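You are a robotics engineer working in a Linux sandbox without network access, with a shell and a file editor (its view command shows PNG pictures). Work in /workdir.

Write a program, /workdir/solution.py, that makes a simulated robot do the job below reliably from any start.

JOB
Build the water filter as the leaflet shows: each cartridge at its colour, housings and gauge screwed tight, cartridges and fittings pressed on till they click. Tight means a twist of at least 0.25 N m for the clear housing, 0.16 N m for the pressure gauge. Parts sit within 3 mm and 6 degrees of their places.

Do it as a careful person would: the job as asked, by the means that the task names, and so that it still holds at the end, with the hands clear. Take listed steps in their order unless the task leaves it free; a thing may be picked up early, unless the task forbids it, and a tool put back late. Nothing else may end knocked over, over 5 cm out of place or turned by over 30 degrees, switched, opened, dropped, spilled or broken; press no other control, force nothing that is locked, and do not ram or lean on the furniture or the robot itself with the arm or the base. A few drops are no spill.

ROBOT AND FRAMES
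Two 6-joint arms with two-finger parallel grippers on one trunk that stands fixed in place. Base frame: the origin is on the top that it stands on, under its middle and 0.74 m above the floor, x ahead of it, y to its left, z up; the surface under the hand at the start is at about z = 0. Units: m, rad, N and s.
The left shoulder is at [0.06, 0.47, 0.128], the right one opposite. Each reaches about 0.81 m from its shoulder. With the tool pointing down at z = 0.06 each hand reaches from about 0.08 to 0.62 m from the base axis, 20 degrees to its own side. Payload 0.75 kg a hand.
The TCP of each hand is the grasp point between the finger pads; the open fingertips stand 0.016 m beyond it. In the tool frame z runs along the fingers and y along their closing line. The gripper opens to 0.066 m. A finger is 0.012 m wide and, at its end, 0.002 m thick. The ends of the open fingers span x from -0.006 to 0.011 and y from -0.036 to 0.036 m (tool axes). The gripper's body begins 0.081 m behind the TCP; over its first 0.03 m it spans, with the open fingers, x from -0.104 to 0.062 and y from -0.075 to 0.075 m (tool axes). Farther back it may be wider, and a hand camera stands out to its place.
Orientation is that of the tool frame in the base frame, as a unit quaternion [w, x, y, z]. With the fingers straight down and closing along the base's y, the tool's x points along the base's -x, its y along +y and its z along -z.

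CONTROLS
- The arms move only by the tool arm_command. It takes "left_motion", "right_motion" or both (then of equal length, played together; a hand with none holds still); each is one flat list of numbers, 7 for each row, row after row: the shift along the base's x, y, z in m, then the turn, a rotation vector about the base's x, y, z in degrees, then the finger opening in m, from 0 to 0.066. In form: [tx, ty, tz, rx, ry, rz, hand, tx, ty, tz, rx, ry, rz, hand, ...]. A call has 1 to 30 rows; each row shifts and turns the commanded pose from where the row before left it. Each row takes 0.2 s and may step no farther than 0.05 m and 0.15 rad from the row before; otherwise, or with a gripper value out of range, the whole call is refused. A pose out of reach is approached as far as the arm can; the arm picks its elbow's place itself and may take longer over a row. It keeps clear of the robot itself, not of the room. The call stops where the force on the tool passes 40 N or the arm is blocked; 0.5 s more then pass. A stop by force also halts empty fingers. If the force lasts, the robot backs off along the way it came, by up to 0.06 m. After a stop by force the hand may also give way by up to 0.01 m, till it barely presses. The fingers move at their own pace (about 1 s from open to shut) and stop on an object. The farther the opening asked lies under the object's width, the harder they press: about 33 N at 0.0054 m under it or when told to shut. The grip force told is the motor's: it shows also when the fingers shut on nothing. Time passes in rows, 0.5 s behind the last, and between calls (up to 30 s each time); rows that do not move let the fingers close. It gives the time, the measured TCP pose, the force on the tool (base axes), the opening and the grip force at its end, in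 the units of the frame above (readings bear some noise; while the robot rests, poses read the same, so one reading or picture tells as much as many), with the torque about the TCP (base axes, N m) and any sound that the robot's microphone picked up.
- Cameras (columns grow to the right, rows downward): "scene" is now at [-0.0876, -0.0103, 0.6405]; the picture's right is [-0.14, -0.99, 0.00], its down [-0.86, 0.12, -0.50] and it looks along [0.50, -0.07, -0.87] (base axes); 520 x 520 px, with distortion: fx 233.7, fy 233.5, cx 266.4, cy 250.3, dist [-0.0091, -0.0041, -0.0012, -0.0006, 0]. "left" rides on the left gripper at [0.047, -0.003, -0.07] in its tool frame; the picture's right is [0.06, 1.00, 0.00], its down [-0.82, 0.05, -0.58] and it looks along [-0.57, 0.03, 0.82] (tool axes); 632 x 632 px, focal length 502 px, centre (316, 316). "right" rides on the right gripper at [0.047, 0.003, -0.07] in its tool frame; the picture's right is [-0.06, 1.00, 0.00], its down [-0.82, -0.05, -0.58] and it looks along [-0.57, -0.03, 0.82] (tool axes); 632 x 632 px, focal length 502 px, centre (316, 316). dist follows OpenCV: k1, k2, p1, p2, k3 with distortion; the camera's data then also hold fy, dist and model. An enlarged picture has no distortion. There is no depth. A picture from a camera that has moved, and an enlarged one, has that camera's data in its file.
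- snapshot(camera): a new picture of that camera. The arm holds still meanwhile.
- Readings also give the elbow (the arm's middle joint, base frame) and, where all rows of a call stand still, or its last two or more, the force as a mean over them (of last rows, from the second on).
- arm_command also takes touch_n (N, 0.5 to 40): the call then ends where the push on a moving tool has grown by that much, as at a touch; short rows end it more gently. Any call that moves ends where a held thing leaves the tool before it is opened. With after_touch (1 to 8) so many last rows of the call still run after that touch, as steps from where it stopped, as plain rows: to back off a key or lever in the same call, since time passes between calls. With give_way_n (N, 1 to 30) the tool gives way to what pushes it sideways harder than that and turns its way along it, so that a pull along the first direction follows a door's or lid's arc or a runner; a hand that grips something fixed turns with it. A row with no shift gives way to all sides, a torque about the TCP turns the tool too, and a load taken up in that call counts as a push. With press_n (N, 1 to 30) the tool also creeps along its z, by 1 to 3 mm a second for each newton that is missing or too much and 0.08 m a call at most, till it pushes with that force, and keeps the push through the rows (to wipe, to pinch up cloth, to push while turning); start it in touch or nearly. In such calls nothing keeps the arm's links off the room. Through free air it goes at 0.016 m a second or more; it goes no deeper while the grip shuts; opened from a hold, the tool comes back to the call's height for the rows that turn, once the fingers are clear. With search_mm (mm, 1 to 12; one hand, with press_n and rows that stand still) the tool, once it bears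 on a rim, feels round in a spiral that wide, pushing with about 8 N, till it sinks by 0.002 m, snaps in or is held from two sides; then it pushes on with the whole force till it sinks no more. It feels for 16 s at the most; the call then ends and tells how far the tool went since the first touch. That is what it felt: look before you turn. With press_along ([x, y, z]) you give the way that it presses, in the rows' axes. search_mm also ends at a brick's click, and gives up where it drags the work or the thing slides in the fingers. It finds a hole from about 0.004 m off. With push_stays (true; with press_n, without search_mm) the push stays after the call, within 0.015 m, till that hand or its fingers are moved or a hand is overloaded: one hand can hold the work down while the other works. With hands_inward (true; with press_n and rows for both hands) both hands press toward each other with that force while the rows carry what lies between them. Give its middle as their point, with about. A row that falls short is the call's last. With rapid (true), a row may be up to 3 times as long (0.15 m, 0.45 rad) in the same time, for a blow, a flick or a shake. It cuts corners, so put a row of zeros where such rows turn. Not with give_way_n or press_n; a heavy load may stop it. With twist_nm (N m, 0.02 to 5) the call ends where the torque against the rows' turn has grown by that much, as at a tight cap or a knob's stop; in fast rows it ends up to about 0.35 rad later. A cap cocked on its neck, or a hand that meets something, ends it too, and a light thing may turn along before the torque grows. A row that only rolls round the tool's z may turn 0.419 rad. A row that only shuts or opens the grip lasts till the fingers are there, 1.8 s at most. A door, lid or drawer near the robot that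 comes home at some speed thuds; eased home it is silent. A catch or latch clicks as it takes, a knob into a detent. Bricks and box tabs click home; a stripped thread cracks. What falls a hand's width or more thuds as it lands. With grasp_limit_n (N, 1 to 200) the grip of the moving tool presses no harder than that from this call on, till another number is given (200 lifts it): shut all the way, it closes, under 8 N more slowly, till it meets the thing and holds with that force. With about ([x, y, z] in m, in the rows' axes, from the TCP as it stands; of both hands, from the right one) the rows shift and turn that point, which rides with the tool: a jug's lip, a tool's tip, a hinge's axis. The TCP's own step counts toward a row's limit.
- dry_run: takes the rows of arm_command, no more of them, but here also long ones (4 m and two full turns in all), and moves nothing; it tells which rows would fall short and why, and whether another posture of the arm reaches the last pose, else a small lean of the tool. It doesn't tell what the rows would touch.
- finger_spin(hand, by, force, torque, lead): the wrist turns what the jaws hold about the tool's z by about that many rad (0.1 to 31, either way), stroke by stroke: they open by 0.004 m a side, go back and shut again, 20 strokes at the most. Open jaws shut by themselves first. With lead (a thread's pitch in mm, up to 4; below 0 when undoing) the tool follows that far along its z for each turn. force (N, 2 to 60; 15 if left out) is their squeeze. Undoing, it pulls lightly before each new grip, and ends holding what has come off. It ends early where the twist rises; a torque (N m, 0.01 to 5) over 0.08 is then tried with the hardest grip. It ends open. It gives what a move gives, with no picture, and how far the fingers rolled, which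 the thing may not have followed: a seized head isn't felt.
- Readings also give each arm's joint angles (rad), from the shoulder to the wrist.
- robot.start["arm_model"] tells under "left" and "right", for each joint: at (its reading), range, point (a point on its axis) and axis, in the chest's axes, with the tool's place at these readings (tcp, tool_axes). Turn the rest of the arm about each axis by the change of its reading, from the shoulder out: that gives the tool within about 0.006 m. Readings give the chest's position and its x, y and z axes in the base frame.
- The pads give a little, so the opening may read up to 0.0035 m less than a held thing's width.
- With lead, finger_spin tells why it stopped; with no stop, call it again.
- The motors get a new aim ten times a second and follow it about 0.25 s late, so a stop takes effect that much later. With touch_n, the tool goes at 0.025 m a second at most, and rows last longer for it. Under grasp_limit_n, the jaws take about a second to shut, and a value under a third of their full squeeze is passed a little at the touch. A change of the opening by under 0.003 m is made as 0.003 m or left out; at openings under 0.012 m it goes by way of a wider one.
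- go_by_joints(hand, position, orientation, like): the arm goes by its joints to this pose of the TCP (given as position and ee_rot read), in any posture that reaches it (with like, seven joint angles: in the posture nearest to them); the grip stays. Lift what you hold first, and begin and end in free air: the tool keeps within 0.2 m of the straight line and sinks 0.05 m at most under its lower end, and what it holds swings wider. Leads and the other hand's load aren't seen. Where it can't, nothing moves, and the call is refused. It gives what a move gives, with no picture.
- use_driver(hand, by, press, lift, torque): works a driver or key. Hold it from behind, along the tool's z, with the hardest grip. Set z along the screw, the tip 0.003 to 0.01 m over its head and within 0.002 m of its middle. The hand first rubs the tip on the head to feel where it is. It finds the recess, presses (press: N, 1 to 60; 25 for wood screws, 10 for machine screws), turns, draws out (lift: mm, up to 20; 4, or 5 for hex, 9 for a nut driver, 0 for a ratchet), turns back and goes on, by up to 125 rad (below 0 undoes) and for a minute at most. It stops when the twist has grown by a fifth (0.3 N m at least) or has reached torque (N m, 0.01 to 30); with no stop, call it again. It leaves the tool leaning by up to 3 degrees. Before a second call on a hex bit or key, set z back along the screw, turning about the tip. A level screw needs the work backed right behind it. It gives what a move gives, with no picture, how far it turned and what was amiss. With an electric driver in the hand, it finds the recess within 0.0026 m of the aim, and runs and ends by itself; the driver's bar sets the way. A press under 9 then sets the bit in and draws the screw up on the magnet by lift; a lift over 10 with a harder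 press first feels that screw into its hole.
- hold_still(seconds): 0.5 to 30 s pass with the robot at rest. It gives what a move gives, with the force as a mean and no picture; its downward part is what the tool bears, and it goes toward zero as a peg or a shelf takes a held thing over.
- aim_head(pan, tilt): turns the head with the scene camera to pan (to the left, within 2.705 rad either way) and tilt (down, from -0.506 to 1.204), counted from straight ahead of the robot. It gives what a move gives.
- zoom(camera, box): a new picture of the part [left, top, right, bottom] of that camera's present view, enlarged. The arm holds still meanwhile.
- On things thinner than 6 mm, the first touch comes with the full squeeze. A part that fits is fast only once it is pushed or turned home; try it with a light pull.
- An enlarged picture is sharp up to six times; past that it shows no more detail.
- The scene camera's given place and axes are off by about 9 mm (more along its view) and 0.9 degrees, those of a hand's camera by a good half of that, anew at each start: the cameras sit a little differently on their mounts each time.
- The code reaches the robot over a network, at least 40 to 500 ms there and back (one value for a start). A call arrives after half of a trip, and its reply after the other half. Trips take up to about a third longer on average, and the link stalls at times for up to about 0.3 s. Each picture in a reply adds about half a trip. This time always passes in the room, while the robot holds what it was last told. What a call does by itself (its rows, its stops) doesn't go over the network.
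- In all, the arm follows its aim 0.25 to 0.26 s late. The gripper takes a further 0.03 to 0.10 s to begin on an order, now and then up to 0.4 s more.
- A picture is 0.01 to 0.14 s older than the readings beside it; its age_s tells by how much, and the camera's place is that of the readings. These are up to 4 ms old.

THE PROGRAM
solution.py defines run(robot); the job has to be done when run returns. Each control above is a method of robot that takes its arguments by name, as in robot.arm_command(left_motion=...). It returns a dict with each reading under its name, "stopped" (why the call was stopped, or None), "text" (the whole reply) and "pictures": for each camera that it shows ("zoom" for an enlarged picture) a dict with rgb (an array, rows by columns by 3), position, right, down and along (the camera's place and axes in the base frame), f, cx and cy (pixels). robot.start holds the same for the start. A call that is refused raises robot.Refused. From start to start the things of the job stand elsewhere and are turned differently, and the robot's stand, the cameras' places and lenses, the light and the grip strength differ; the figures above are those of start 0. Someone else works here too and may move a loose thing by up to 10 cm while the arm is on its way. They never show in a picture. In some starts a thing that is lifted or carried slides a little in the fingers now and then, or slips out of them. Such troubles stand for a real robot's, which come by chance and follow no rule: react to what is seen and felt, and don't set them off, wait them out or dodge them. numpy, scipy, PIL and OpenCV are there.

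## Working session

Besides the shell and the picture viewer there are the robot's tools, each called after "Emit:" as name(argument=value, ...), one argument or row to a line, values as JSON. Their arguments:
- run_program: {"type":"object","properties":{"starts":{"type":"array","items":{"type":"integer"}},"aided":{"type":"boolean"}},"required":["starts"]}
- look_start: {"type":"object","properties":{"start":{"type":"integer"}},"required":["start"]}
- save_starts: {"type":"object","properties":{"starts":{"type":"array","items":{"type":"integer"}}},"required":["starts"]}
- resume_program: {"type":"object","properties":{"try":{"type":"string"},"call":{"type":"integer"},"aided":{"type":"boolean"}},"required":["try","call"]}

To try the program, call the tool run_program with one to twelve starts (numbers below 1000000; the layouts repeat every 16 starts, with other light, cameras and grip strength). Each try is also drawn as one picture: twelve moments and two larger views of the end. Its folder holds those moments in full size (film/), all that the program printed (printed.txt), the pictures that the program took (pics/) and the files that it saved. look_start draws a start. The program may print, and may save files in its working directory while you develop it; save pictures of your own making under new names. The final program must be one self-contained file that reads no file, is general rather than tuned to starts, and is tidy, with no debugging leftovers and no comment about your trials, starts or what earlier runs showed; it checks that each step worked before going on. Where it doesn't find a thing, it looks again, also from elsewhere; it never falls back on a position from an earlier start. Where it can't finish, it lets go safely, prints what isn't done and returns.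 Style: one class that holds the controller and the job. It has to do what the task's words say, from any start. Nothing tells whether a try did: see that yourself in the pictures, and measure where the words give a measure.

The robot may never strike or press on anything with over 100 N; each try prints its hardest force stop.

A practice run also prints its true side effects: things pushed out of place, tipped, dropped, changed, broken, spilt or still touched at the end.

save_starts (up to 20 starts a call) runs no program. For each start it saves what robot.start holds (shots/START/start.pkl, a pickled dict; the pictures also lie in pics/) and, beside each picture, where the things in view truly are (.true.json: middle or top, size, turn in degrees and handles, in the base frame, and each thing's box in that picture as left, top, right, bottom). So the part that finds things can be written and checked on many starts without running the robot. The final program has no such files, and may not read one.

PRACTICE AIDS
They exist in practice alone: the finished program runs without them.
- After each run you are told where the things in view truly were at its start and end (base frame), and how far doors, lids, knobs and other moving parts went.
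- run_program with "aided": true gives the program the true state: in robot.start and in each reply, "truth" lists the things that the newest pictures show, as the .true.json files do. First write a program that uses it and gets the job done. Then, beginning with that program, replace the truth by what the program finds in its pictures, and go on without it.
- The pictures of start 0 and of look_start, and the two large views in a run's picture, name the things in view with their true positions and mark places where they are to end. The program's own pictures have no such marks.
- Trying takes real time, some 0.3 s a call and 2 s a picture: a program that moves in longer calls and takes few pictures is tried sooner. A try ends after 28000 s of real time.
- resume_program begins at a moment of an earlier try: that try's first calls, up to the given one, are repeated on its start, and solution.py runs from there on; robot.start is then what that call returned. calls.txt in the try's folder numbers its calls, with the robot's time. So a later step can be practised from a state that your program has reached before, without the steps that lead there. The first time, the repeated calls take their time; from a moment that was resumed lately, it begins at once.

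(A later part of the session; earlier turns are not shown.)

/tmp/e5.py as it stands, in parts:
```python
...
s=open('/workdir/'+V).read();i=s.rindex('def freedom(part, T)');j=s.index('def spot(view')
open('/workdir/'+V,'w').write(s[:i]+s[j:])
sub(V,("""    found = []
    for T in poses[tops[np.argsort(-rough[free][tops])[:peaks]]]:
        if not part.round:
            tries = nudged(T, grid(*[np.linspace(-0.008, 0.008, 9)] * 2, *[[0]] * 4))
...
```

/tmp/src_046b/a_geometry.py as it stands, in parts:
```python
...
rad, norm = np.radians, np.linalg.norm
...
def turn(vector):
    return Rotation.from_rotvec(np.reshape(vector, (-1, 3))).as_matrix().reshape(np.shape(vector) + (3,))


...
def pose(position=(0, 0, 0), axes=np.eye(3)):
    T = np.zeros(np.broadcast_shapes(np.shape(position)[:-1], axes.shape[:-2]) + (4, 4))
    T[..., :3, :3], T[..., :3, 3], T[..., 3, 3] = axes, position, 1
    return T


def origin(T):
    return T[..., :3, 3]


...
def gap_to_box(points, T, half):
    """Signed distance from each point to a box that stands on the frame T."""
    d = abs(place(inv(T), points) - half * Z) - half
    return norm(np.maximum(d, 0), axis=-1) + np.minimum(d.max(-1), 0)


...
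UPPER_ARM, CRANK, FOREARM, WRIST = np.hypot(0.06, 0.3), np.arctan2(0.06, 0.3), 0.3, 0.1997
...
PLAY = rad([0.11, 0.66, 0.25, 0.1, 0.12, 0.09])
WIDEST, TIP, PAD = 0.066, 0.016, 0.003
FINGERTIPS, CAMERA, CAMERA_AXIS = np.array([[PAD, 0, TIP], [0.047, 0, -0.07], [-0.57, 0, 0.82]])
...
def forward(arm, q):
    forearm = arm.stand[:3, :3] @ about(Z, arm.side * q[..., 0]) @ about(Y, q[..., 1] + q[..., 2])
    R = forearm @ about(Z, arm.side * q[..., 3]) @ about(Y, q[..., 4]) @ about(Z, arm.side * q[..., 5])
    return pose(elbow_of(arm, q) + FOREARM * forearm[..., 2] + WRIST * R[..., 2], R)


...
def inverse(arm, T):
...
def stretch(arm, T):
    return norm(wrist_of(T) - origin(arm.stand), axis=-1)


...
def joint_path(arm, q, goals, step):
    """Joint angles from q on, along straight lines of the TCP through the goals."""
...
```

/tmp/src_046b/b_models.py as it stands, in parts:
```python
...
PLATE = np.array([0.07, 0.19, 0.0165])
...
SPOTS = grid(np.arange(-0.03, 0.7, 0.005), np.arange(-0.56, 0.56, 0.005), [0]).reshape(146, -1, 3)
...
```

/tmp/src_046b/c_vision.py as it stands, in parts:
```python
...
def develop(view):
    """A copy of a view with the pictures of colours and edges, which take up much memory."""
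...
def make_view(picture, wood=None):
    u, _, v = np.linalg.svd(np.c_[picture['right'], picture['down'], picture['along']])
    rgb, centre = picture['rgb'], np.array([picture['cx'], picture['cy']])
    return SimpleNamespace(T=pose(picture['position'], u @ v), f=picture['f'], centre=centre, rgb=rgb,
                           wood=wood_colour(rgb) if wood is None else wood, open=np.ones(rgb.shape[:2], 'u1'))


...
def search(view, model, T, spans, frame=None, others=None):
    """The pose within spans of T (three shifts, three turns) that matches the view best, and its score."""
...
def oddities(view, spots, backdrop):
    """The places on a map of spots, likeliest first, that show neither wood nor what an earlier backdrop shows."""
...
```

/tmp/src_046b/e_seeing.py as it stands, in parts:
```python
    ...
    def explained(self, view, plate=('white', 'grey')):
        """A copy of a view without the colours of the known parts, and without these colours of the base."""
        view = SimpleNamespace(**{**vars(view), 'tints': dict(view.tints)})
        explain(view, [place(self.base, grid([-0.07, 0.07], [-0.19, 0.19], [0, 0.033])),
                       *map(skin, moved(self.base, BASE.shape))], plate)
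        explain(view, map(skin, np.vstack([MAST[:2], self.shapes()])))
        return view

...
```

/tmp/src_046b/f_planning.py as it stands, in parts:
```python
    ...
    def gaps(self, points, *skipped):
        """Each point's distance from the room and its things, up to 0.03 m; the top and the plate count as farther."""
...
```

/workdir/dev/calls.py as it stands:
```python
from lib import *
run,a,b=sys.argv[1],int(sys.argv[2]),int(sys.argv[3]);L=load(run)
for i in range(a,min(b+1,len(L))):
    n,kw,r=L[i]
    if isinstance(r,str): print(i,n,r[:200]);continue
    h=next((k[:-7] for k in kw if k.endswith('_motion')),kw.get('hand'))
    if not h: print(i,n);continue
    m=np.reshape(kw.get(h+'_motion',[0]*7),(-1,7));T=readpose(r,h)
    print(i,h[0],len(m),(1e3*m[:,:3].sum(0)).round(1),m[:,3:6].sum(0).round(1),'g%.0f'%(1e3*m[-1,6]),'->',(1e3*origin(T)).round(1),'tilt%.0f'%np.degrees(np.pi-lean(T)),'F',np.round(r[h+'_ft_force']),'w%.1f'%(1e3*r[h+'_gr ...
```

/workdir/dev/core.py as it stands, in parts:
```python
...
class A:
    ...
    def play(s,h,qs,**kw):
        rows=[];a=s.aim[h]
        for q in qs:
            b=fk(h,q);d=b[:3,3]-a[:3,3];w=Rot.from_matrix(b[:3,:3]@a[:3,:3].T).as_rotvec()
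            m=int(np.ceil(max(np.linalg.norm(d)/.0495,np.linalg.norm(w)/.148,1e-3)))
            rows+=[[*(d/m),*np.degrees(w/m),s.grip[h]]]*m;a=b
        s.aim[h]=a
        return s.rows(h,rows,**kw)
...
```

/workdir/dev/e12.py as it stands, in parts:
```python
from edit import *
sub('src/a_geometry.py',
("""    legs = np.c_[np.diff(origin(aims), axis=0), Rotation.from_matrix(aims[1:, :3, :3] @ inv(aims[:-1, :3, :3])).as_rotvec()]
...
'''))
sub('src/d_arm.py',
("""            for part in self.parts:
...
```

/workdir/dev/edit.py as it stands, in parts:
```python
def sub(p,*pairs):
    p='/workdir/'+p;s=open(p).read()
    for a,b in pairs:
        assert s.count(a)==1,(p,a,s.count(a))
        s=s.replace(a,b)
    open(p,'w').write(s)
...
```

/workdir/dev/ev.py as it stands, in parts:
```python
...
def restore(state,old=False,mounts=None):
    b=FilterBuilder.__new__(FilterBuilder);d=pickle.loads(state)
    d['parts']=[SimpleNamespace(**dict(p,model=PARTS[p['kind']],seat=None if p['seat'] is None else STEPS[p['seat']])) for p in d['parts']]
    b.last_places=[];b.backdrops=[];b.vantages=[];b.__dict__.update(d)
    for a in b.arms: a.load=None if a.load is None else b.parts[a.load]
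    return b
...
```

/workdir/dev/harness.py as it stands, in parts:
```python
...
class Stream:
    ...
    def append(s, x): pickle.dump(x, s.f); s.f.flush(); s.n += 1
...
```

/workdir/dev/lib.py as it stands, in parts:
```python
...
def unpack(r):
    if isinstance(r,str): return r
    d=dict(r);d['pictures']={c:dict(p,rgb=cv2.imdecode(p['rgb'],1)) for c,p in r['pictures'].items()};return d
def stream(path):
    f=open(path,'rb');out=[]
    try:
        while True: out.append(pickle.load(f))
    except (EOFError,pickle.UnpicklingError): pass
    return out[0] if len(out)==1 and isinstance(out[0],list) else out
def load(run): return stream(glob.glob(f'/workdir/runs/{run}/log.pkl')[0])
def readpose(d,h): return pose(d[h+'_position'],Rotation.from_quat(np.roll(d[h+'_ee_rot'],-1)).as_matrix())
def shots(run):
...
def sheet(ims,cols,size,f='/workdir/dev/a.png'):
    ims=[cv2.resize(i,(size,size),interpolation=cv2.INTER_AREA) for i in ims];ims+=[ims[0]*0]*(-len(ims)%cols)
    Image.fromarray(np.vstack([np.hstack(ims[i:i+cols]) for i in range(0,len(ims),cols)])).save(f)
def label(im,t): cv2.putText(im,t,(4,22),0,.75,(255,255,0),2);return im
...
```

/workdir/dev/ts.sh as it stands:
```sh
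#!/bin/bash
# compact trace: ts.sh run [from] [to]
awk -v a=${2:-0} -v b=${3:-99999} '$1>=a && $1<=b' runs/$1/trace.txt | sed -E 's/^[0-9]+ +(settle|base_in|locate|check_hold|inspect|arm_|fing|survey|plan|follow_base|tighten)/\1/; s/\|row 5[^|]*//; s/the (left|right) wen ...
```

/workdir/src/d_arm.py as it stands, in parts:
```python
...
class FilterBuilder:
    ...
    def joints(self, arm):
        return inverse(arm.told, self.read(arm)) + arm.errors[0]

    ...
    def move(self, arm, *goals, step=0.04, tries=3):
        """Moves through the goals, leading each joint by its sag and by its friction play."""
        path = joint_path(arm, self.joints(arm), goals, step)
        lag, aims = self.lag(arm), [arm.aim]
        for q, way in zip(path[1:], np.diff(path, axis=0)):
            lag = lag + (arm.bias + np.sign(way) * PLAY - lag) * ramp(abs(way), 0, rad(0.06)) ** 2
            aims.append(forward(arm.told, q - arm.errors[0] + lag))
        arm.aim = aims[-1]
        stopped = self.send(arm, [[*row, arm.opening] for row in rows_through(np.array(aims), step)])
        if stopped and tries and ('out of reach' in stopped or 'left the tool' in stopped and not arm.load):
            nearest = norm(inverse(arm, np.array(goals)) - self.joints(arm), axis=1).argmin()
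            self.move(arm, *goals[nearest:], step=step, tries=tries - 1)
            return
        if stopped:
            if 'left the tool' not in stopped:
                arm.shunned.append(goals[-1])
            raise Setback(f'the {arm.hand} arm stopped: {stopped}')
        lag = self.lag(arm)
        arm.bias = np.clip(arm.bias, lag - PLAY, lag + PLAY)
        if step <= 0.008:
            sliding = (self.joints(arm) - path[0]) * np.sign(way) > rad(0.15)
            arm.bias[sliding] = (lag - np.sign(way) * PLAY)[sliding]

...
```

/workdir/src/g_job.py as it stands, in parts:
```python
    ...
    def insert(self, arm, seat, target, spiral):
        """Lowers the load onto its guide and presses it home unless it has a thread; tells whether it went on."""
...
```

View /workdir/dev/a.png

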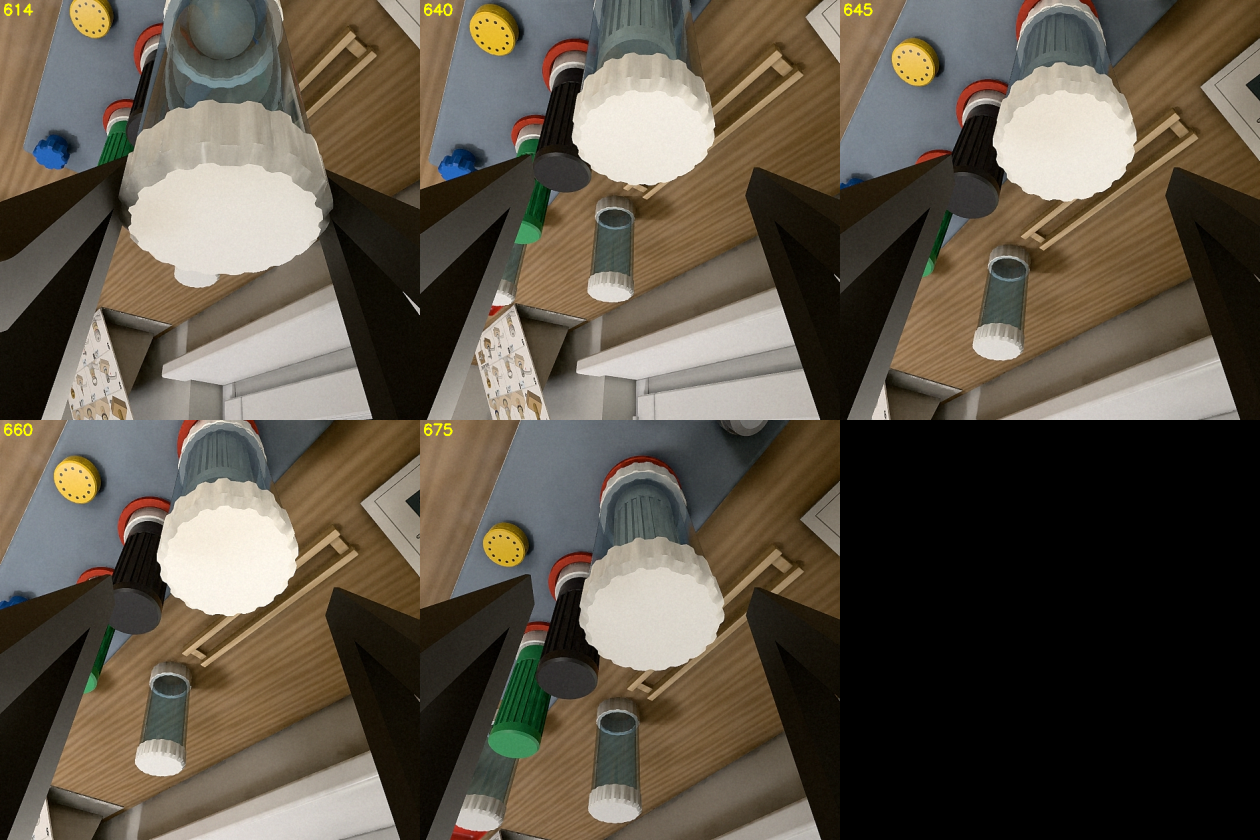

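```bash
cd /workdir/dev; python - <<'E'
from lib import *
L=load('047_start1003')
for i,(n,kw,r) in enumerate(L):
    if i>420 and not isinstance(r,str) and re.search('heard|sound|pop|thud|crack',r['text']): print(i,n,[l for l in r['text'].split('\n') if re.search('heard|sound|pop|thud|crack',l)])
S=[s for s in shots('047_start1003') if 440<s.i<720 and s.h=='scene']
print([s.i for s in S])
def crop(s):
    im=s.pic['rgb'];h=len(im);return label(cv2.resize(im[int(h*.2):int(h*.55),int(h*.15):int(h*.5)],(400,400),interpolation=cv2.INTER_CUBIC),str(s.i))
sheet([crop(s) for s in S if s.i in (452,576,598,642,657,677,713,714,678,676,599,577,453,454)][:8],4,330)
E
python calls.py 047_start1003 438 452 | cut -c1-170
```

```text
445 arm_command ['heard: snap']
490 arm_command ['heard: snap']
569 arm_command ['heard: snap']
885 arm_command ['heard: snap']
[453, 454, 455, 482, 499, 500, 501, 523, 524, 525, 563, 577, 578, 579, 599, 600, 601, 642, 657, 678, 714, 715, 716]
438 l 5 [ -4.2   7.6 -21.5] [-0.8  0.5  0.1] g0 -> [381.2  28.5 126.7] tilt3 F [ 6. -8.  1.] w34.4  
439 l 2 [0. 0. 0.] [0 0 0] g0 -> [381.2  28.8 126.7] tilt3 F [ 4. -6.  0.] w34.4  
440 snapshot
441 l 3 [ 2.5 -1.1  0.6] [-0.3 -0.7  0.1] g0 -> [382.6  28.  128.5] tilt4 F [ 4. -6.  0.] w34.4  
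442 l 12 [0. 0. 0.] [0 0 0] g0 -> [382.4  28.3 121.2] tilt4 F [ 2. -4.  6.] w34.4 {'press_n': 5, 'press_along': [0, 0, -1]} 
443 l 2 [0. 0. 0.] [0 0 0] g0 -> [382.3  28.4 121.2] tilt4 F [ 2. -4.  4.] w34.4  
444 snapshot
445 l 12 [0. 0. 0.] [0 0 0] g0 -> [382.1  28.6 107.6] tilt5 F [-5.  7. 27.] w34.7 {'press_n': 25, 'press_along': [0, 0, -1]} 
446 l 5 [0. 0. 0.] [0 0 0] g0 -> [382.6  28.4 107.8] tilt5 F [-5.  6.  4.] w34.7 {'press_n': 3, 'press_along': [0, 0, -1]} 
447 l 1 [0. 0. 0.] [0. 0. 0.] g60 -> [383.3  29.2 103.7] tilt4 F [-2.  2.  0.] w59.6  
448 l 8 [-2.8  3.  31.5] [-1.8 -1.  -0. ] g60 -> [379.2  32.8 116.6] tilt4 F [ 0. -0. -1.] w59.6  
449 l 5 [ 3.  -2.6 49.1] [ 0.5  0.5 -0.7] g60 -> [383.6  28.9 183. ] tilt5 F [-4.  5. -3.] w59.6  
450 l 2 [0. 0. 0.] [0. 0. 0.] g60 -> [383.7  28.9 183. ] tilt5 F [-3.  4. -1.] w59.6  
451 snapshot
452 l 18 [-157.1  452.6   64.8] [ -0.8   6.2 105.5] g60 -> [229.1 482.  255.4] tilt5 F [2. 0. 2.] w59.6  
```

View /workdir/dev/a.png

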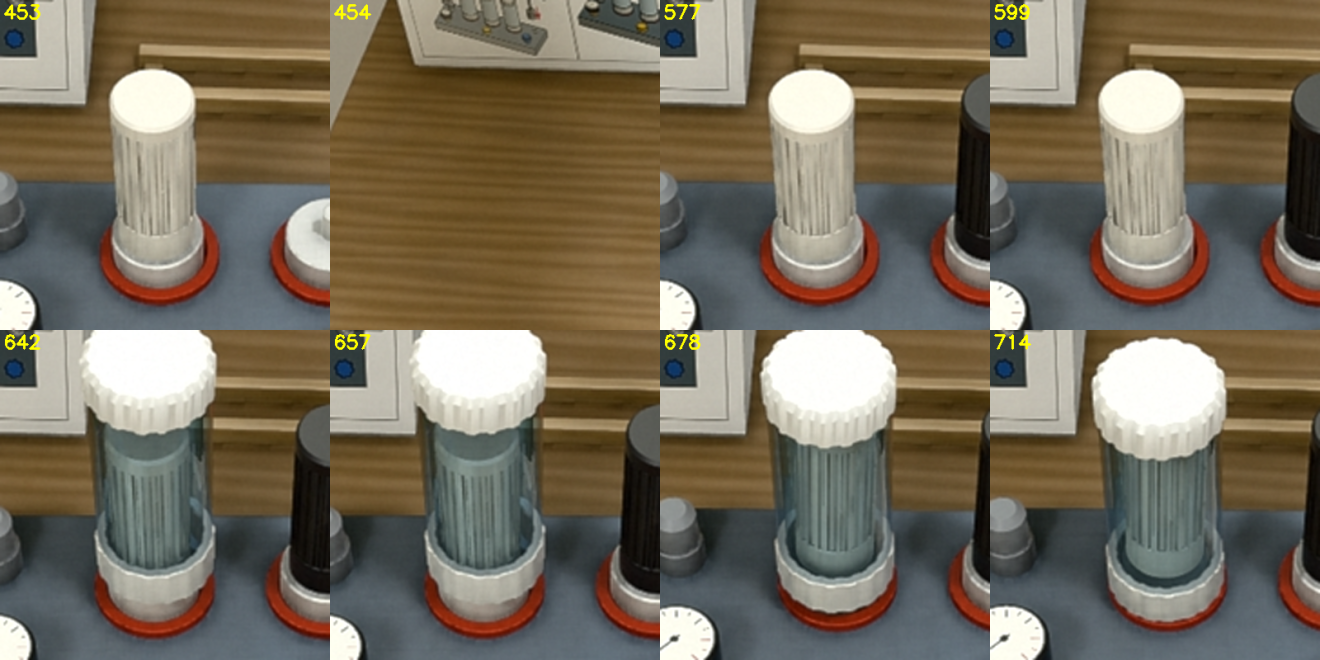

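```bash
cd /workdir/dev; python - <<'E'
from lib import *
L=load('047_start1003')
for i in (664,667): print(i,[l for l in L[i][2]['text'].split('\n') if 'stop' in l or 'command' in l])
for i in range(661,672): 
    r=L[i][2]; print(i,np.degrees(r['left_joint angles']).round(2) if 'left_joint angles' in r else [k for k in r if 'joint' in k])
# every search: is the wording the same, and how far does the next still call move the hand
import collections
C=collections.Counter()
for run in sorted(glob.glob('/workdir/runs/04[67]_*')):
    if '230' in run: continue
    for l in open(run+'/calls.txt'): pass
    for l in open(run+'/trace.txt'):
        if 'force on the tool' in l or 'blocked' in l: print(run[-12:],l[:150].strip())
E
cd ..; dev/ts.sh 047_start224 | grep "== elbow" | cut -c1-900; dev/ts.sh 047_start236 | grep "== wheel" | cut -c1-700
```

```text
664 ['stopped in row 12 (left hand): it sank and bears again, or is held from two sides; the commanded pose is now the measured one']
667 ['stopped in row 7 (left hand): the torque grew by the amount asked; the commanded pose is now the measured one']
661 [52.48 40.79  0.   36.78  3.32 99.29  2.01]
662 [ 52.43  43.89   0.    32.03   3.32 102.39   2.18]
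663 [ 52.43  44.52   0.    30.88   3.21 102.79   2.29]
664 [ 52.48  44.     0.    32.89   3.32 101.3    2.18]
665 [52.48 42.91  0.   34.89  3.21 99.69  2.18]
666 [52.48 42.91  0.   35.01  3.32 99.69  2.18]
667 [ 51.28  47.5    0.    28.42   1.38 105.83 109.72]
668 [ 51.11  46.93   0.    28.88   1.32 105.71 108.98]
669 [ 51.11  46.98   0.    29.28   1.2  105.42 108.69]
670 [ 50.48  52.48   0.    13.01   5.67 114.08   4.98]
671 [52.02 37.18  0.   40.91  3.5  96.6   2.92]
047_start221 232     arm_ heard: snap|row 6 (right hand): the force on the tool passed its limit at 42 N (the readings are from after
047_start224 951     arm_ heard: snap|row 12 (right hand): the force on the tool passed its limit at 40 N (the readings are from afte
047_start236 265     arm_ row 14 (left hand): the force on the tool passed its limit at 42 N (the readings are from after
047_start236 267 SETBACK the left arm stopped: stopped in row 14 (left hand): the force on the tool passed its limit at 42 N (the readings are from after the stop)
223 == elbow t449 F[-0.6 0.2 0.0] q0.82 plan left elbow at [0.159 0.293] tilt0 c0.6 loc at[173.0 290.1 19.0] L0 q0.79 s[-0.0 0.2 -0.3] the held thing left the tool 236 SETBACK the left arm stopped: stopped in the held thing left the tool 
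239 == elbow t475 F[-0.6 0.2 0.0] q0.82 246 examine [0.13 0.25] elbow ['elbow at[158.4 251.7 12.7] L96'] plan left elbow at [0.143 0.267] tilt45 c2.2 relay[0.14 0.24] L96>1 t52 loc at[157.3 250.8 10.1] L97 q0.72 s[0.5 0.1 -0.5] the held thing left the tool 259 SETBACK the left arm stopped: stopped in the held thing left the tool s[-0.3 -0.8 -0.3] 
268 == elbow t536 F[-0.6 0.2 0.0] q0.82 279 examine [0.06 0.19] elbow ['elbow at[74.1 192.3 12.4] L97'] plan left elbow at [0.048 0.201] tilt52 c2.3 relay[0.14 0.2 ] L97>0 t45 loc at[73.2 193.1 11.3] L97 q0.62 s[-0.1 -0.2 0.7] the held thing left the tool 295 SETBACK the left arm stopped: stopped in the held thing left the tool 
298 == elbow t598 F[-0.6 0.2 0.0] q0.82 309 examine [0.1 0.08] elbow ['elbow at[121.4 73.4 11.9] L97'] plan left elbow at [0.092 0.064] tilt30 c6.7 relay[0.14 0.08] L97>15 t52 loc at[121.6 75.5 10.8] L97 q0.72 s[0.0 0.3 0.4] the held thing left the tool 324 SETBACK the left arm stopped: stopped in the held thing left the tool s[0.4 -0.2 0.7] 
335 == elbow t678 F[-0.6 0.2 0.0] q0.82 346 examine [0.07 0.09] elbow ['elbow at[76.6 101.4 11.7] L97'] plan left elbow at [0.066 0.079] tilt45 c3.1 relay[0.14 0.08] L97>0 t52 loc at[76.4 103.9 10.1] L97 q0.71 s[1.3 0.2 0.2] s[-0.7 1.3 -0.5] 
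365 == elbow t745 F[-0.6 0.2 0.0] q0.82 372 examine [0.15 0.08] elbow ['elbow at[155.7 86.8 18.0] L0'] plan left elbow at [0.14 0.078] tilt0 c0.9 loc at[154.9 88.6 18.4] L0 q0.81 s[-0.3 -0.2 -1.2] hold at[399.3 116.1 79.6] L0 w0.0238 q0.56 B[-0.6 0.2 0.0] s[-0.0 -0.5 0.1] hold at[400.2 113.7 65.2] L0 w0.0238 q0.66 went[-0.0026, 0.0034, -0.0128]|it sank and bears again, or is held from two sides hold at[397.5 117.3 52.4] L1 w0.0238 q0.61 snap B[-2.6 1.6 0.3] q0.79 inspect rel[0.2 0.1 0.5] at[399.0 116.0 51.4] L0 yaw-1.2 q0.66 
210 == wheel t451 F[-1.7 1.8 0.0] q0.74 plan left wheel at [0.36 0.33] tilt8 c0.4 loc at[362.3 312.3 8.2] L0 q0.89 s[-0.6 0.1 -0.0] hold at[309.0 -32.2 45.0] L1 w0.0288 q0.45 B[-0.1 1.3 -0.4] q0.76 s[3.4 -3.1 2.8] hold at[319.4 -50.8 56.1] L21 w0.0284 q0.37 went[0.0, 0.0005, -0.0021] hold at[319.0 -49.1 55.7] L21 w0.0284 q0.25 hold at[312.7 -48.5 64.7] L0 w0.0284 q0.36 B[0.4 0.2 -0.5] q0.68 s[2.7 -3.5 6.6] hold at[321.1 -47.5 56.4] L19 w0.0284 q0.58 went[0.0093, -0.0019, -0.007]|it sank and bears again, or is held from two sides hold at[332.8 -51.2 45.0] L47 w0.0284 q0.50 hold at[285.6 8.6 66.6] L1 w0.0284 q0.71 B[-0.5 1.1 -0.3] q0.73 left hand out of reach, approached as far as the arm can:
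278 == wheel t601 F[-1.7 1.8 0.0] q0.74 289 examine [0.36 0.31] wheel ['wheel at[361.4 288.4 7.6] L180'] plan left wheel at [0.358 0.306] tilt38 c18.5 relay[0.31 0.36] L180>90 t52 loc at[363.3 289.7 7.1] L180 q0.92 s[0.6 0.5 -0.4] s[-1.9 0.9 -1.5] 
310 == wheel t664 F[-1.7 1.8 0.0] q0.74 317 examine [0.3 0.37] wheel ['wheel at[301.2 348.7 14.6] L94'] plan left wheel at [0.292 0.363] tilt38 c3.7 relay[0.3 0.36] L94>4 t52 loc at[301.8 348.6 15.1] L97 q0.56 s[-0.8 -0.4 0.1] s[-0.3 0.6 -0.0] 
334 == wheel t712 F[-1.7 1.8 0.0] q0.74 344 examine [0.3 0.37] wheel ['wheel at[303.7 347.0 5.3] L180'] plan left wheel at [0.301 0.365] tilt38 c16.2 relay[0.31 0.36] L180>90 t52 loc at[304.8 347.2 6.9] L180 q0.91 s[0.5 -0.0 0.0] s[2.5 -0.5 0.3] 
360 == wheel t762 F[-1.7 1.8 0.0] q0.74 367 examine [0.31 0.37] wheel ['wheel at[308.0 342.2 14.1] L96'] plan left wheel at [0.299 0.357] tilt45 c3.7 relay[0.3 0.36] L96>6 t45 loc at[308.1 342.2 14.7] L97 q0.69 s[-0.2 -0.3 -0.2] s[-0.1 0.7 1.7] 
383 == wheel t807 F[-1.7 1.8 0.0] q0.74 393 examine [0.3 0.36] wheel ['wheel at[303.7 342.0 6.9] L180'] plan left wheel at [0.301 0.36 ] tilt45 c16.1 relay[0.3 0.36] L180>90 t45 397 SETBACK the wheel is not where it was 
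397 == wheel t834 F[-1.7 1.8 0.0] q0.74 407 examine [0.36 0.41] wheel ['wheel at[363.6 385.0 5.5] L180'] plan left wheel at [0.361 0.402] tilt38 c16.2 relay[0.38 0.45] L180>90 t52 loc at[363.4 385.3 7.0] L180 q0.91 s[-0.8 0.2 0.9] s[-0.8 -0.0 0.7] 
424 == wheel t883 F[-1.7 1.8 0.0] q0.74 431 examine [0.38 0.44] wheel ['wheel at[387.9 422.8 14.4] L95'] plan left wheel at [0.382 0.434] tilt45 c3.7 relay[0.38 0.44] L95>5 t45 loc at[388.9 423.1 15.4] L98 q0.67 s[0.5 0.9 0.3] s[1.2 0.8 7.5] 
447 == wheel t930 F[-1.7 1.8 0.0] q0.74 457 examine [0.38 0.44] wheel ['wheel at[385.3 421.3 7.0] L180'] plan left wheel at [0.383 0.439] tilt45 c16.1 relay[0.38 0.43] L180>90 t45 loc at[384.3 422.2 7.0] L180 q0.91 s[-0.6 1.0 -0.4] s[0.7 -0.0 0.3] 
475 == wheel t983 F[-1.7 1.8 0.0] q0.74 483 examine [0.39 0.45] wheel ['wheel at[384.7 418.9 14.2] L96'] plan left wheel at [0.385 0.442] tilt45 c3.9 relay[0.38 0.44] L96>13 t38 487 SETBACK the wheel lies the other way round 
487 == wheel t1008 F[-1.7 1.8 0.0] q0.74 plan left wheel at [0.38 0.432] tilt30 c3.6 relay[0.38 0.44] L83>1 t52 loc at[385.7 420.3 15.2] L83 q0.75 s[-0.1 0.7 -0.6] s[-0.9 0.2 0.2] 
507 == wheel t1053 F[-1.7 1.8 0.0] q0.74 517 examine [0.38 0.45] wheel ['wheel at[381.7 423.4 7.1] L0'] plan left wheel at [0.379 0.441] tilt8 c0.7 loc at[381.3 423.7 8.0] L0 q0.88 s[-0.2 1.0 -0.7] hold at[314.2 -40.9 48.4] L2 w0.0288 q0.90 B[-1.7 1.8 0.0] s[-0.2 0.3 -1.1] hold at[319.3 -51.3 48.1] L1 w0.0288 q0.90 went[-0.0007, 0.0046, -0.008]|snap|it sank and bears again, or is held from two sides B[-1.7 1.8 0.0] inspect rel[1.2 2.0 1.0] at[318.5 -46.5 40.5] L0 q0.87 
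```

```bash
cd /workdir/dev; python calls.py 047_start236 222 268 | grep -v "g0 -> .*{'press_n': 3\|snapshot" | cut -c1-175; python - <<'E'
from lib import *
S=[s for s in shots('047_start236') if 222<s.i<270 and s.h!='scene']
sheet([label(s.pic['rgb'].copy(),str(s.i)) for s in S][:8],4,330)
E
```

```text
222 l 1 [0. 0. 0.] [0 0 0] g0 -> [361.7 312.8  18.5] tilt6 F [ 2. -1.  4.] w28.8  
223 l 6 [ 4.5 -1.6 22.8] [-0.5 -1.5  0.2] g0 -> [359.9 313.   32.3] tilt6 F [ 1.  0. -3.] w28.8  
224 l 8 [ -0.1  -0.3 119. ] [ 0.2 -0.1  0.4] g0 -> [363.9 311.8 149.7] tilt5 F [-1. -0. -2.] w28.8  
225 l 15 [ -40.1 -361.3   -1.2] [-0.9 -2.  40.5] g0 -> [326.8 -48.4 151.5] tilt8 F [-1.  3. -0.] w28.8  
226 l 8 [-15.   18.8 -97.2] [ 1.5 -0.7 -0.2] g0 -> [312.2 -29.6  55.8] tilt8 F [0. 0. 1.] w28.8  
227 l 2 [0. 0. 0.] [0 0 0] g0 -> [312.1 -29.6  55.6] tilt8 F [ 0. -0. -0.] w28.8  
229 l 9 [ 11.2 -17.    3.5] [-0.7 -0.5  0.1] g0 -> [320.7 -43.4  61.9] tilt8 F [-6. 14.  5.] w28.8  
230 l 4 [ 0.  -1.3 -5.4] [-0.6 -0.1 -0.2] g0 -> [324.7 -48.7  61.4] tilt9 F [ 1. -0.  8.] w28.4  
231 l 12 [0. 0. 0.] [0 0 0] g0 -> [324.8 -48.9  61.4] tilt9 F [1. 1. 8.] w28.4 {'press_n': 5, 'press_along': [0, 0, -1]} 
232 l 2 [0. 0. 0.] [0 0 0] g0 -> [324.8 -48.9  61.4] tilt9 F [0. 1. 8.] w28.4  
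234 l 12 [0. 0. 0.] [0 0 0] g0 -> [325.  -48.3  59.4] tilt9 F [-1.  3.  5.] w28.4 {'press_n': 5, 'press_along': [0, 0, -1], 'search_mm': 3} 
235 l 2 [0. 0. 0.] [0 0 0] g0 -> [325.1 -48.5  59.3] tilt9 F [-1.  3.  5.] w28.4  
237 l 6 [ 0.1 -0.3 23.7] [-1.5 -0.5  1.1] g0 -> [323.5 -46.8  61.8] tilt9 F [ 2. -3. -1.] w28.4  
238 l 5 [ 1.8 -1.3 11.6] [-0.1 -0.4 -0.4] g0 -> [324.2 -48.7  72. ] tilt9 F [ 0. -0. -1.] w28.4  
239 l 1 [0.9 0.3 3.4] [ 0.  -0.2 -0.4] g0 -> [323.9 -48.6  73.5] tilt9 F [ 0. -0. -2.] w28.4  
240 l 6 [-9.8  1.6 -9.8] [-14.6 -14.4  -3.1] g0 -> [316.4 -48.5  68.4] tilt29 F [ 4. -5. -1.] w28.4  
241 l 2 [0. 0. 0.] [0 0 0] g0 -> [316.  -48.4  68.9] tilt29 F [ 3. -6. -0.] w28.4  
243 l 6 [  6.9  -1.8 -18.4] [0.6 0.2 1.2] g0 -> [318.8 -48.5  62. ] tilt30 F [-2.  5.  2.] w28.4  
244 l 5 [ 3.8 -1.6 -9.3] [0.4 0.2 0.4] g0 -> [323.1 -53.   60.3] tilt30 F [-2.  5.  7.] w28.4  
245 l 6 [ -1.7   5.3 -11. ] [1.1 0.8 0.5] g0 -> [325.1 -53.3  59.1] tilt30 F [-2.  2. 11.] w28.4  
246 l 12 [0. 0. 0.] [0 0 0] g0 -> [325.5 -49.7  58.6] tilt30 F [-0.  2.  7.] w28.4 {'press_n': 5, 'press_along': [0, 0, -1]} 
247 l 2 [0. 0. 0.] [0 0 0] g0 -> [325.7 -49.3  58.5] tilt30 F [-0.  2.  6.] w28.4  
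249 l 12 [0. 0. 0.] [0 0 0] g0 -> [334.8 -51.1  51.9] tilt30 F [-0. -0.  3.] w28.4 {'press_n': 5, 'press_along': [0, 0, -1], 'search_mm': 4} stopped in row 12 (left hand): it 
250 l 2 [0. 0. 0.] [0 0 0] g0 -> [334.8 -51.2  52. ] tilt30 F [-1.  0.  2.] w28.4  
252 l 6 [-0.1 -1.7 23.3] [-0.8 -0.1 -0.1] g0 -> [335.4 -49.7  59.2] tilt29 F [ 1. -2. -2.] w28.4  
253 l 4 [-0.4 -1.2  7.9] [-0.7 -0.4  0. ] g0 -> [334.9 -50.6  68.3] tilt30 F [ 0. -1. -2.] w28.4  
254 l 1 [ 0.1  0.3 -3. ] [-0.   0.2 -0.3] g0 -> [334.5 -52.8  69.2] tilt30 F [ 2. -3. -2.] w28.4  
255 l 4 [ 0.2 -1.2 29.8] [-0.5 -0.1  0.2] g0 -> [334.  -54.4  94. ] tilt30 F [ 1. -1. -2.] w28.4  
256 l 11 [-41.3  65.9 -10.4] [32.9 36.1  2.4] g0 -> [293.9   8.7 104.2] tilt17 F [-1.  4. -1.] w28.4  
257 l 4 [  1.1  -2.2 -42.3] [ 1.4  1.  -0.9] g0 -> [295.    6.5  66.1] tilt19 F [-1.  1.  1.] w28.4  
258 l 2 [0. 0. 0.] [0 0 0] g0 -> [295.    6.6  65.3] tilt19 F [-1.  2.  1.] w28.4  
260 l 13 [  5.6  -9.2 -25.2] [0.8 1.1 0.5] g0 -> [299.2  -1.1  51.7] tilt19 F [ 1. -2.  1.] w28.4  
261 l 10 [  1.    0.1 -15.9] [0.8 1.1 0.3] g0 -> [298.8  -1.   46.8] tilt20 F [ 2. -3. 14.] w28.4  
262 l 15 [  1.3   0.2 -10. ] [ 0.3 -0.2 -0.5] g0 -> [299.   -1.   46.8] tilt20 F [-1.  3. 21.] w28.4  
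263 l 15 [ 0.7 -0.4 -7.6] [ 0.2 -0.  -0.6] g0 -> [299.6  -2.1  46.6] tilt19 F [-3.  4. 28.] w28.4  
264 l 15 [-0.1  0.5 -7.2] [ 0.3  0.5 -0.7] g0 -> [301.2  -4.6  46.7] tilt18 F [-4.  5. 31.] w28.4  
265 l 14 [-3.2  5.4 -9. ] [1.8 1.3 0.1] g0 -> [300.9  -4.8  46.7] tilt19 F [ 1. -2.  5.] w28.4  stopped in row 14 (left hand): the force on the tool passed its limit 
266 l 9 [-4.1  8.7 19.9] [-0.4 -0.3 -0.3] g0 -> [296.1   4.4  57.6] tilt19 F [ 6. -9.  0.] w28.4  
267 l 2 [-0.1  0.5  5.7] [-0.1 -0.2  0.2] g0 -> [296.2   4.4  63.5] tilt19 F [ 4. -8.  0.] w28.4  
268 l 5 [-2.4  4.  15.2] [0.2 0.1 0.1] g0 -> [294.2   8.5  76.4] tilt19 F [ 2. -3. -1.] w28.4  
```

View /workdir/dev/a.png

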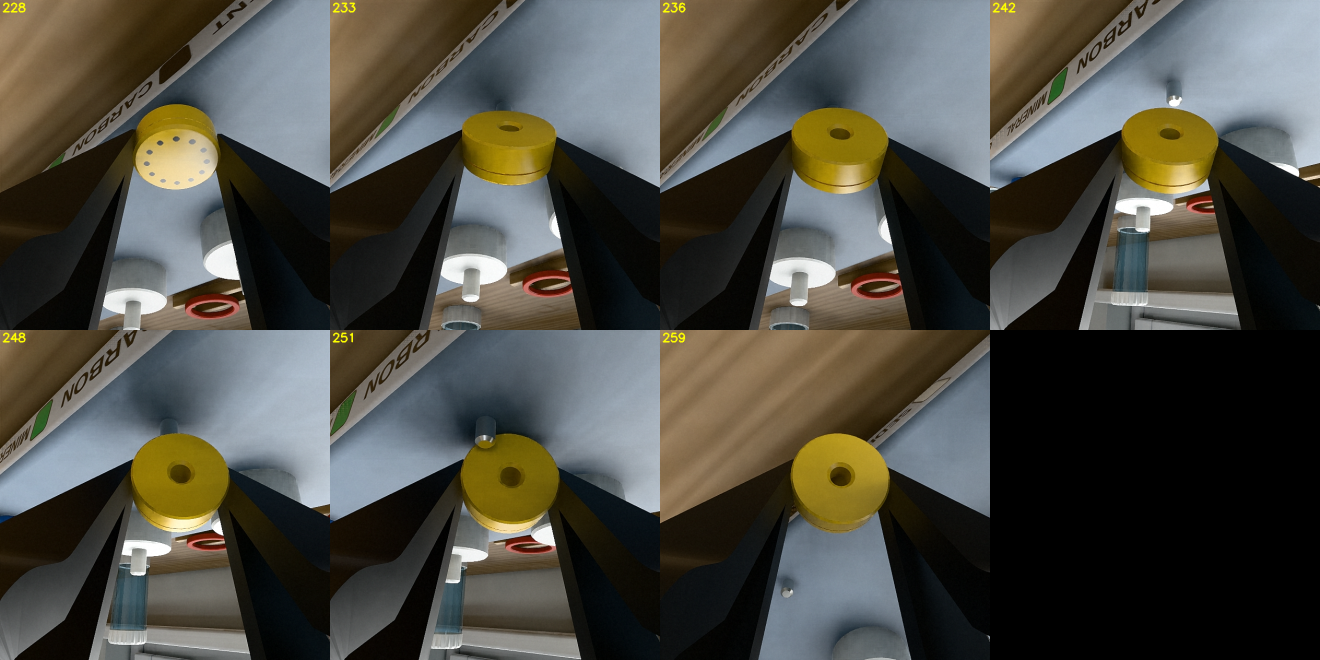

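```bash
cd /workdir/dev; cat > t101.py <<'E'
from lib import *
# follow the commanded pose through each log and list the joint lag by stretch
rows=[]
for run in sorted(glob.glob('/workdir/runs/04[67]_*')):
    if run[-3:] in('230','225'): continue
    L=stream(run+'/log.pkl');st=dict(L[0][2]);aim={h:readpose(st,h) for h in('left','right')}
    for i,(n,kw,r) in enumerate(L[1:],1):
        if isinstance(r,str): continue
        st.update(r)
        if n!='arm_command': continue
        h='left' if 'left_motion' in kw else 'right';side=-1 if h=='left' else 1
        arm=SimpleNamespace(side=side,stand=pose([0.06,-0.47*side,0.128]));R=np.reshape(kw[h+'_motion'],(-1,7))
        for row in R: aim[h]=pose(origin(aim[h])+row[:3],turn(rad(row[3:6]))@aim[h][:3,:3])
        T=readpose(st,h);stop=r['stopped'] or 'out of reach' in r['text']
        if stop: aim[h]=T;continue
        if 'press_n' in kw: aim[h]=pose(origin(T),aim[h][:3,:3]);continue
        if norm(R[:,:3].sum(0))>.03:
            qa,qr=inverse(arm,aim[h]),inverse(arm,T);J=np.array(st[h+'_joint angles'])
            rows.append((run[-4:],i,stretch(arm,aim[h]),stretch(arm,T),*np.degrees(qa-qr),np.degrees(qr[2]-J[3])))
pickle.dump(rows,open('lags.pkl','wb'))
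A=np.array([r[2:] for r in rows])
for lo,hi in((0,.5),(.5,.56),(.56,.58),(.58,.59),(.59,.594),(.594,.598),(.598,.601),(.601,.7)):
    x=A[(A[:,0]>=lo)&(A[:,0]<hi)]
    if len(x): print(lo,hi,len(x),*[np.percentile(x[:,k],[0,2,50,98,100]).round(1) for k in(3,4,6,8)])
for r in rows:
    if r[0]=='t236' and 222<r[1]<228 or r[0]=='1003' and 640<r[1]<675: print(r[:2],np.round(r[2:],3))
E
python t101.py
```

```text
0 0.5 1975 [-2.9 -2.1 -0.2  1.3  2. ] [-3.6 -1.9  0.4  2.7  4.5] [-5.5 -3.2 -0.5  1.8  3.5] [-0.2 -0.   0.1  0.2  0.3]
0.5 0.56 825 [-4.1 -3.  -0.9  0.9  2.1] [-4.  -3.1 -0.2  3.4  5.2] [-5.  -3.7  0.   2.6  3.7] [-0.1 -0.   0.1  0.3  0.4]
0.56 0.58 376 [-4.7 -3.9 -1.1  1.3  1.5] [-6.2 -4.   0.3  5.8  7.2] [-5.9 -4.7 -0.3  2.9  4.5] [-0.1 -0.1  0.2  0.4  0.5]
0.58 0.59 247 [-5.2 -4.1 -0.9  1.7  2.7] [-6.3 -5.6  0.1  6.6  7.4] [-6.4 -5.5 -0.2  3.8  4.5] [-0.2 -0.1  0.2  0.5  0.6]
0.59 0.594 85 [-6.4 -5.3 -0.9  1.8  2.3] [-6.1 -5.7  0.   8.4  9.5] [-6.7 -6.2 -0.2  4.   4.2] [-0.3 -0.2  0.2  0.6  0.6]
0.594 0.598 97 [-10.   -8.9  -2.3   1.9   2.8] [-7.9 -6.4  2.1 16.9 17.4] [-10.7 -10.1  -1.4   4.1   5.4] [-0.7 -0.3  0.3  2.1  3.1]
0.598 0.601 71 [-7.4 -7.  -0.3  2.5  3.5] [-9.6 -7.1 -2.1 12.8 13.3] [-8.1 -7.8  1.1  4.7  6.2] [-0.4 -0.3  0.3  0.8  0.8]
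0.601 0.7 5 [-0.6 -0.5  1.1  2.3  2.4] [-7.5 -7.4 -5.6 -2.9 -2.9] [1.5 1.6 3.  5.  5. ] [0.1 0.1 0.2 0.5 0.5]
('1003', 641) [ 0.365  0.378  0.568 -1.951  3.068 -0.772 -2.722  0.572  0.097]
('1003', 643) [ 0.582  0.59   0.582 -2.865  6.061 -0.944 -5.502 -0.192  0.235]
('1003', 646) [ 0.585  0.59   0.55  -1.725  3.742 -1.035 -4.091  0.045  0.313]
('1003', 655) [ 0.577  0.585  0.381 -3.808  5.232 -0.931 -4.779  0.055  0.191]
('1003', 656) [ 0.356  0.368  0.86  -1.765  2.652 -0.846 -2.552  0.717  0.113]
('1003', 658) [ 0.582  0.591  0.616 -3.179  6.522 -0.877 -5.811 -0.101  0.147]
('1003', 661) [ 0.585  0.591  0.4   -2.212  4.755 -1.018 -4.733  0.124  0.107]
('1003', 673) [ 0.574  0.585  1.249 -3.671  6.762 -2.199 -5.915  1.71   0.357]
('t236', 224) [ 0.391  0.398 -0.719 -2.137  1.663  0.988 -2.416 -2.613  0.134]
('t236', 225) [ 0.597  0.605  0.52  -7.01  13.408 -0.732 -8.479 -0.088  3.068]
('t236', 226) [ 0.549  0.558  0.556 -2.169  4.105 -0.956 -3.963 -0.351  0.099]
```

```bash
cd /workdir/dev; sed -i 's/rows.append((run\[-4:\],i,stretch/Q.append((run,h,i,qr,qa-qr,arm));rows.append((run[-4:],i,stretch/; s/^rows=\[\]/rows=[];Q=[]/; s/^pickle.dump(rows,/pickle.dump(Q,/' t101.py; python t101.py >/dev/null; cat > t102.py <<'E'
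from lib import *
Q=pickle.load(open('lags.pkl','rb'));out=[]
V=np.array([0,-.5,1,0,-.5,0])
for a,b in zip(Q,Q[1:]):
    if a[:2]!=b[:2] or b[2]-a[2]>1: continue
    q0,l0,q1,l1,arm=a[3],a[4],b[3],b[4],b[5];e=l0[2]
    f=lambda q:np.sin(np.clip(q[2]-CRANK+e/2,.12,np.pi/2))
    s=f(q0)/f(q1)
    def err(l):
        d=l-l1;return 1e3*(stretch(arm,forward(arm,q1+d))-stretch(arm,forward(arm,q1)))
    out.append((s,e,err(l0),err(l0+(s-1)*e*V),err(l0+(min(s,2)-1)*e*V)))
A=np.array(out)
for lo,hi in((0,.35),(.35,.5),(.5,.7),(.7,.9),(.9,1.1),(1.1,1.5),(1.5,2),(2,3),(3,99)):
    x=A[(A[:,0]>=lo)&(A[:,0]<hi)]
    if len(x): print(lo,hi,len(x),'radial error mm (median,max): joint-constant',np.percentile(abs(x[:,2]),[50,100]).round(1),'scaled',np.percentile(abs(x[:,3]),[50,100]).round(1),'capped',np.percentile(abs(x[:,4]),[50,100]).round(1))
E
python t102.py
```

```text
0 0.35 20 radial error mm (median,max): joint-constant [ 9.8 36.3] scaled [1.2 6.8] capped [1.2 6.8]
0.35 0.5 48 radial error mm (median,max): joint-constant [ 6.3 20.8] scaled [1.2 8.6] capped [1.2 8.6]
0.5 0.7 51 radial error mm (median,max): joint-constant [ 2.5 16.2] scaled [1.3 7.5] capped [1.3 7.5]
0.7 0.9 72 radial error mm (median,max): joint-constant [1.6 8. ] scaled [1.  6.8] capped [1.  6.8]
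0.9 1.1 345 radial error mm (median,max): joint-constant [1.4 9.2] scaled [1.5 9.2] capped [1.5 9.2]
1.1 1.5 92 radial error mm (median,max): joint-constant [1.3 5.5] scaled [1.1 5.9] capped [1.1 5.9]
1.5 2 46 radial error mm (median,max): joint-constant [1.7 5.7] scaled [1.4 7.4] capped [1.4 7.4]
2 3 42 radial error mm (median,max): joint-constant [3.1 5.9] scaled [1.5 4.3] capped [1.9 4.5]
3 99 31 radial error mm (median,max): joint-constant [2.3 3.9] scaled [ 1.3 13.7] capped [1.8 4. ]
```

```bash
cd /workdir; python - <<'E'
import sys; sys.path.insert(0,'dev')
from edit import *
sub('src/d_arm.py',('''        """Moves through the goals, leading each joint by its sag and by its friction play."""
        path = joint_path(arm, self.joints(arm), goals, step)
        lag, aims = self.lag(arm), [arm.aim]
        for q, way in zip(path[1:], np.diff(path, axis=0)):
''','''        """Moves through the goals, leading each joint by its sag and by its friction play. The sag in reach keeps
        its length, so its angles grow as the arm straightens."""
        path = joint_path(arm, self.joints(arm), goals, step)
        bends = np.sin(np.clip(path[:, 2] - arm.errors[0, 2] + arm.bias[2] / 2 - CRANK, 0.12, np.pi / 2))
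        biases = arm.bias + np.outer(np.minimum(bends[0] / bends[1:], 2) - 1, arm.bias[2] * FOLDING)
        lag, aims = self.lag(arm), [arm.aim]
        for q, way, arm.bias in zip(path[1:], np.diff(path, axis=0), biases):
'''))
sub('src/a_geometry.py',('''WIDEST, TIP, PAD =''','''FOLDING = np.array([0, -0.5, 1, 0, -0.5, 0])    # the joints' way that shortens the arm and does not turn the tool
WIDEST, TIP, PAD ='''))
sub('src/d_arm.py',('''        for q, way, arm.bias in zip(path[1:], np.diff(path, axis=0), biases):
            lag = lag + (arm.bias + np.sign''','''        for q, way, bias in zip(path[1:], np.diff(path, axis=0), biases):
            lag = lag + (bias + np.sign'''),('''        arm.aim = aims[-1]
''','''        arm.aim, arm.bias = aims[-1], biases[-1]
'''))
E
cd dev; cat > t103.py <<'E'
from ev import *
def state(run,n):
    b=restore(pickle.load(open(f'/workdir/runs/{run}/states.pkl','rb'))[n]);b.backdrops=pickle.load(open(f'/workdir/runs/{run}/backdrops.pkl','rb'));return b
def head(b,s):
    v=make_view(s.pic);v.T=b.scene_fix@v.T;return develop(v)
if __name__=='__main__':
    run='047_start230';b=state(run,642);L=[]
    f=open(f'/workdir/runs/{run}/log.pkl','rb')
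    for i in range(740): L.append(pickle.load(f))
    pickle.dump(L,open('/tmp/l230.pkl','wb'))
    V=[head(b,SimpleNamespace(pic=unpack(L[i][2])['pictures']['zoom'])) for i in (645,646)]
    print(b.base[:3,3],b.leaflet[:3,3],b.tiles,[p.kind for p in b.parts if not p.seat])
    spots = SPOTS + 2 * PLATE[2] * Z * (gap_to_box(SPOTS + 0.01 * Z, b.base, PLATE) < 0)[..., None]
    for v,bd in zip(V,b.backdrops):
        for val,p in oddities(b.explained(v,['grey']),spots,bd)[:12]: print(round(val,2),p,b.gaps(p+.015*Z).round(3))
        print()
E
python t103.py
```

```text
[0.273  0.0027 0.    ] [0.4442 0.1305 0.    ] [[np.float64(51.36178824003753), np.float64(115.73306167621826), np.float64(304.3742923120444), np.float64(368.74556574822515)], [np.float64(229.22057531720623), np.float64(115.73306167621826), np.float64(482.2330793892132), np.float64(368.74556574822515)]] ['spout']
1.0 [0.635 0.    0.   ] -0.02
0.98 [0.46  0.165 0.   ] -0.004
0.92 [0.28  0.13  0.033] 0.019
0.87 [ 0.315 -0.04   0.033] 0.018
0.83 [0.115 0.385 0.   ] -0.005
0.82 [0.305 0.045 0.033] 0.015
0.77 [0.205 0.135 0.033] 0.013
0.52 [0.2  0.08 0.  ] 0.002
0.4 [ 0.2   -0.005  0.   ] 0.003
0.29 [ 0.04  -0.085  0.   ] 0.028
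0.29 [ 0.2   -0.065  0.   ] 0.004
0.22 [0.665 0.125 0.   ] -0.051

1.0 [ 0.635 -0.005  0.   ] -0.02
0.86 [ 0.315 -0.04   0.033] 0.018
0.83 [0.31  0.045 0.033] 0.016
0.48 [0.2  0.09 0.  ] 0.002
0.38 [0.245 0.09  0.033] 0.019
0.36 [0.2 0.  0. ] 0.003
0.34 [0.25  0.005 0.033] 0.009
0.33 [ 0.225 -0.13   0.033] 0.007
0.26 [ 0.305 -0.15   0.033] 0.003
0.25 [0.65 0.12 0.  ] -0.036
```

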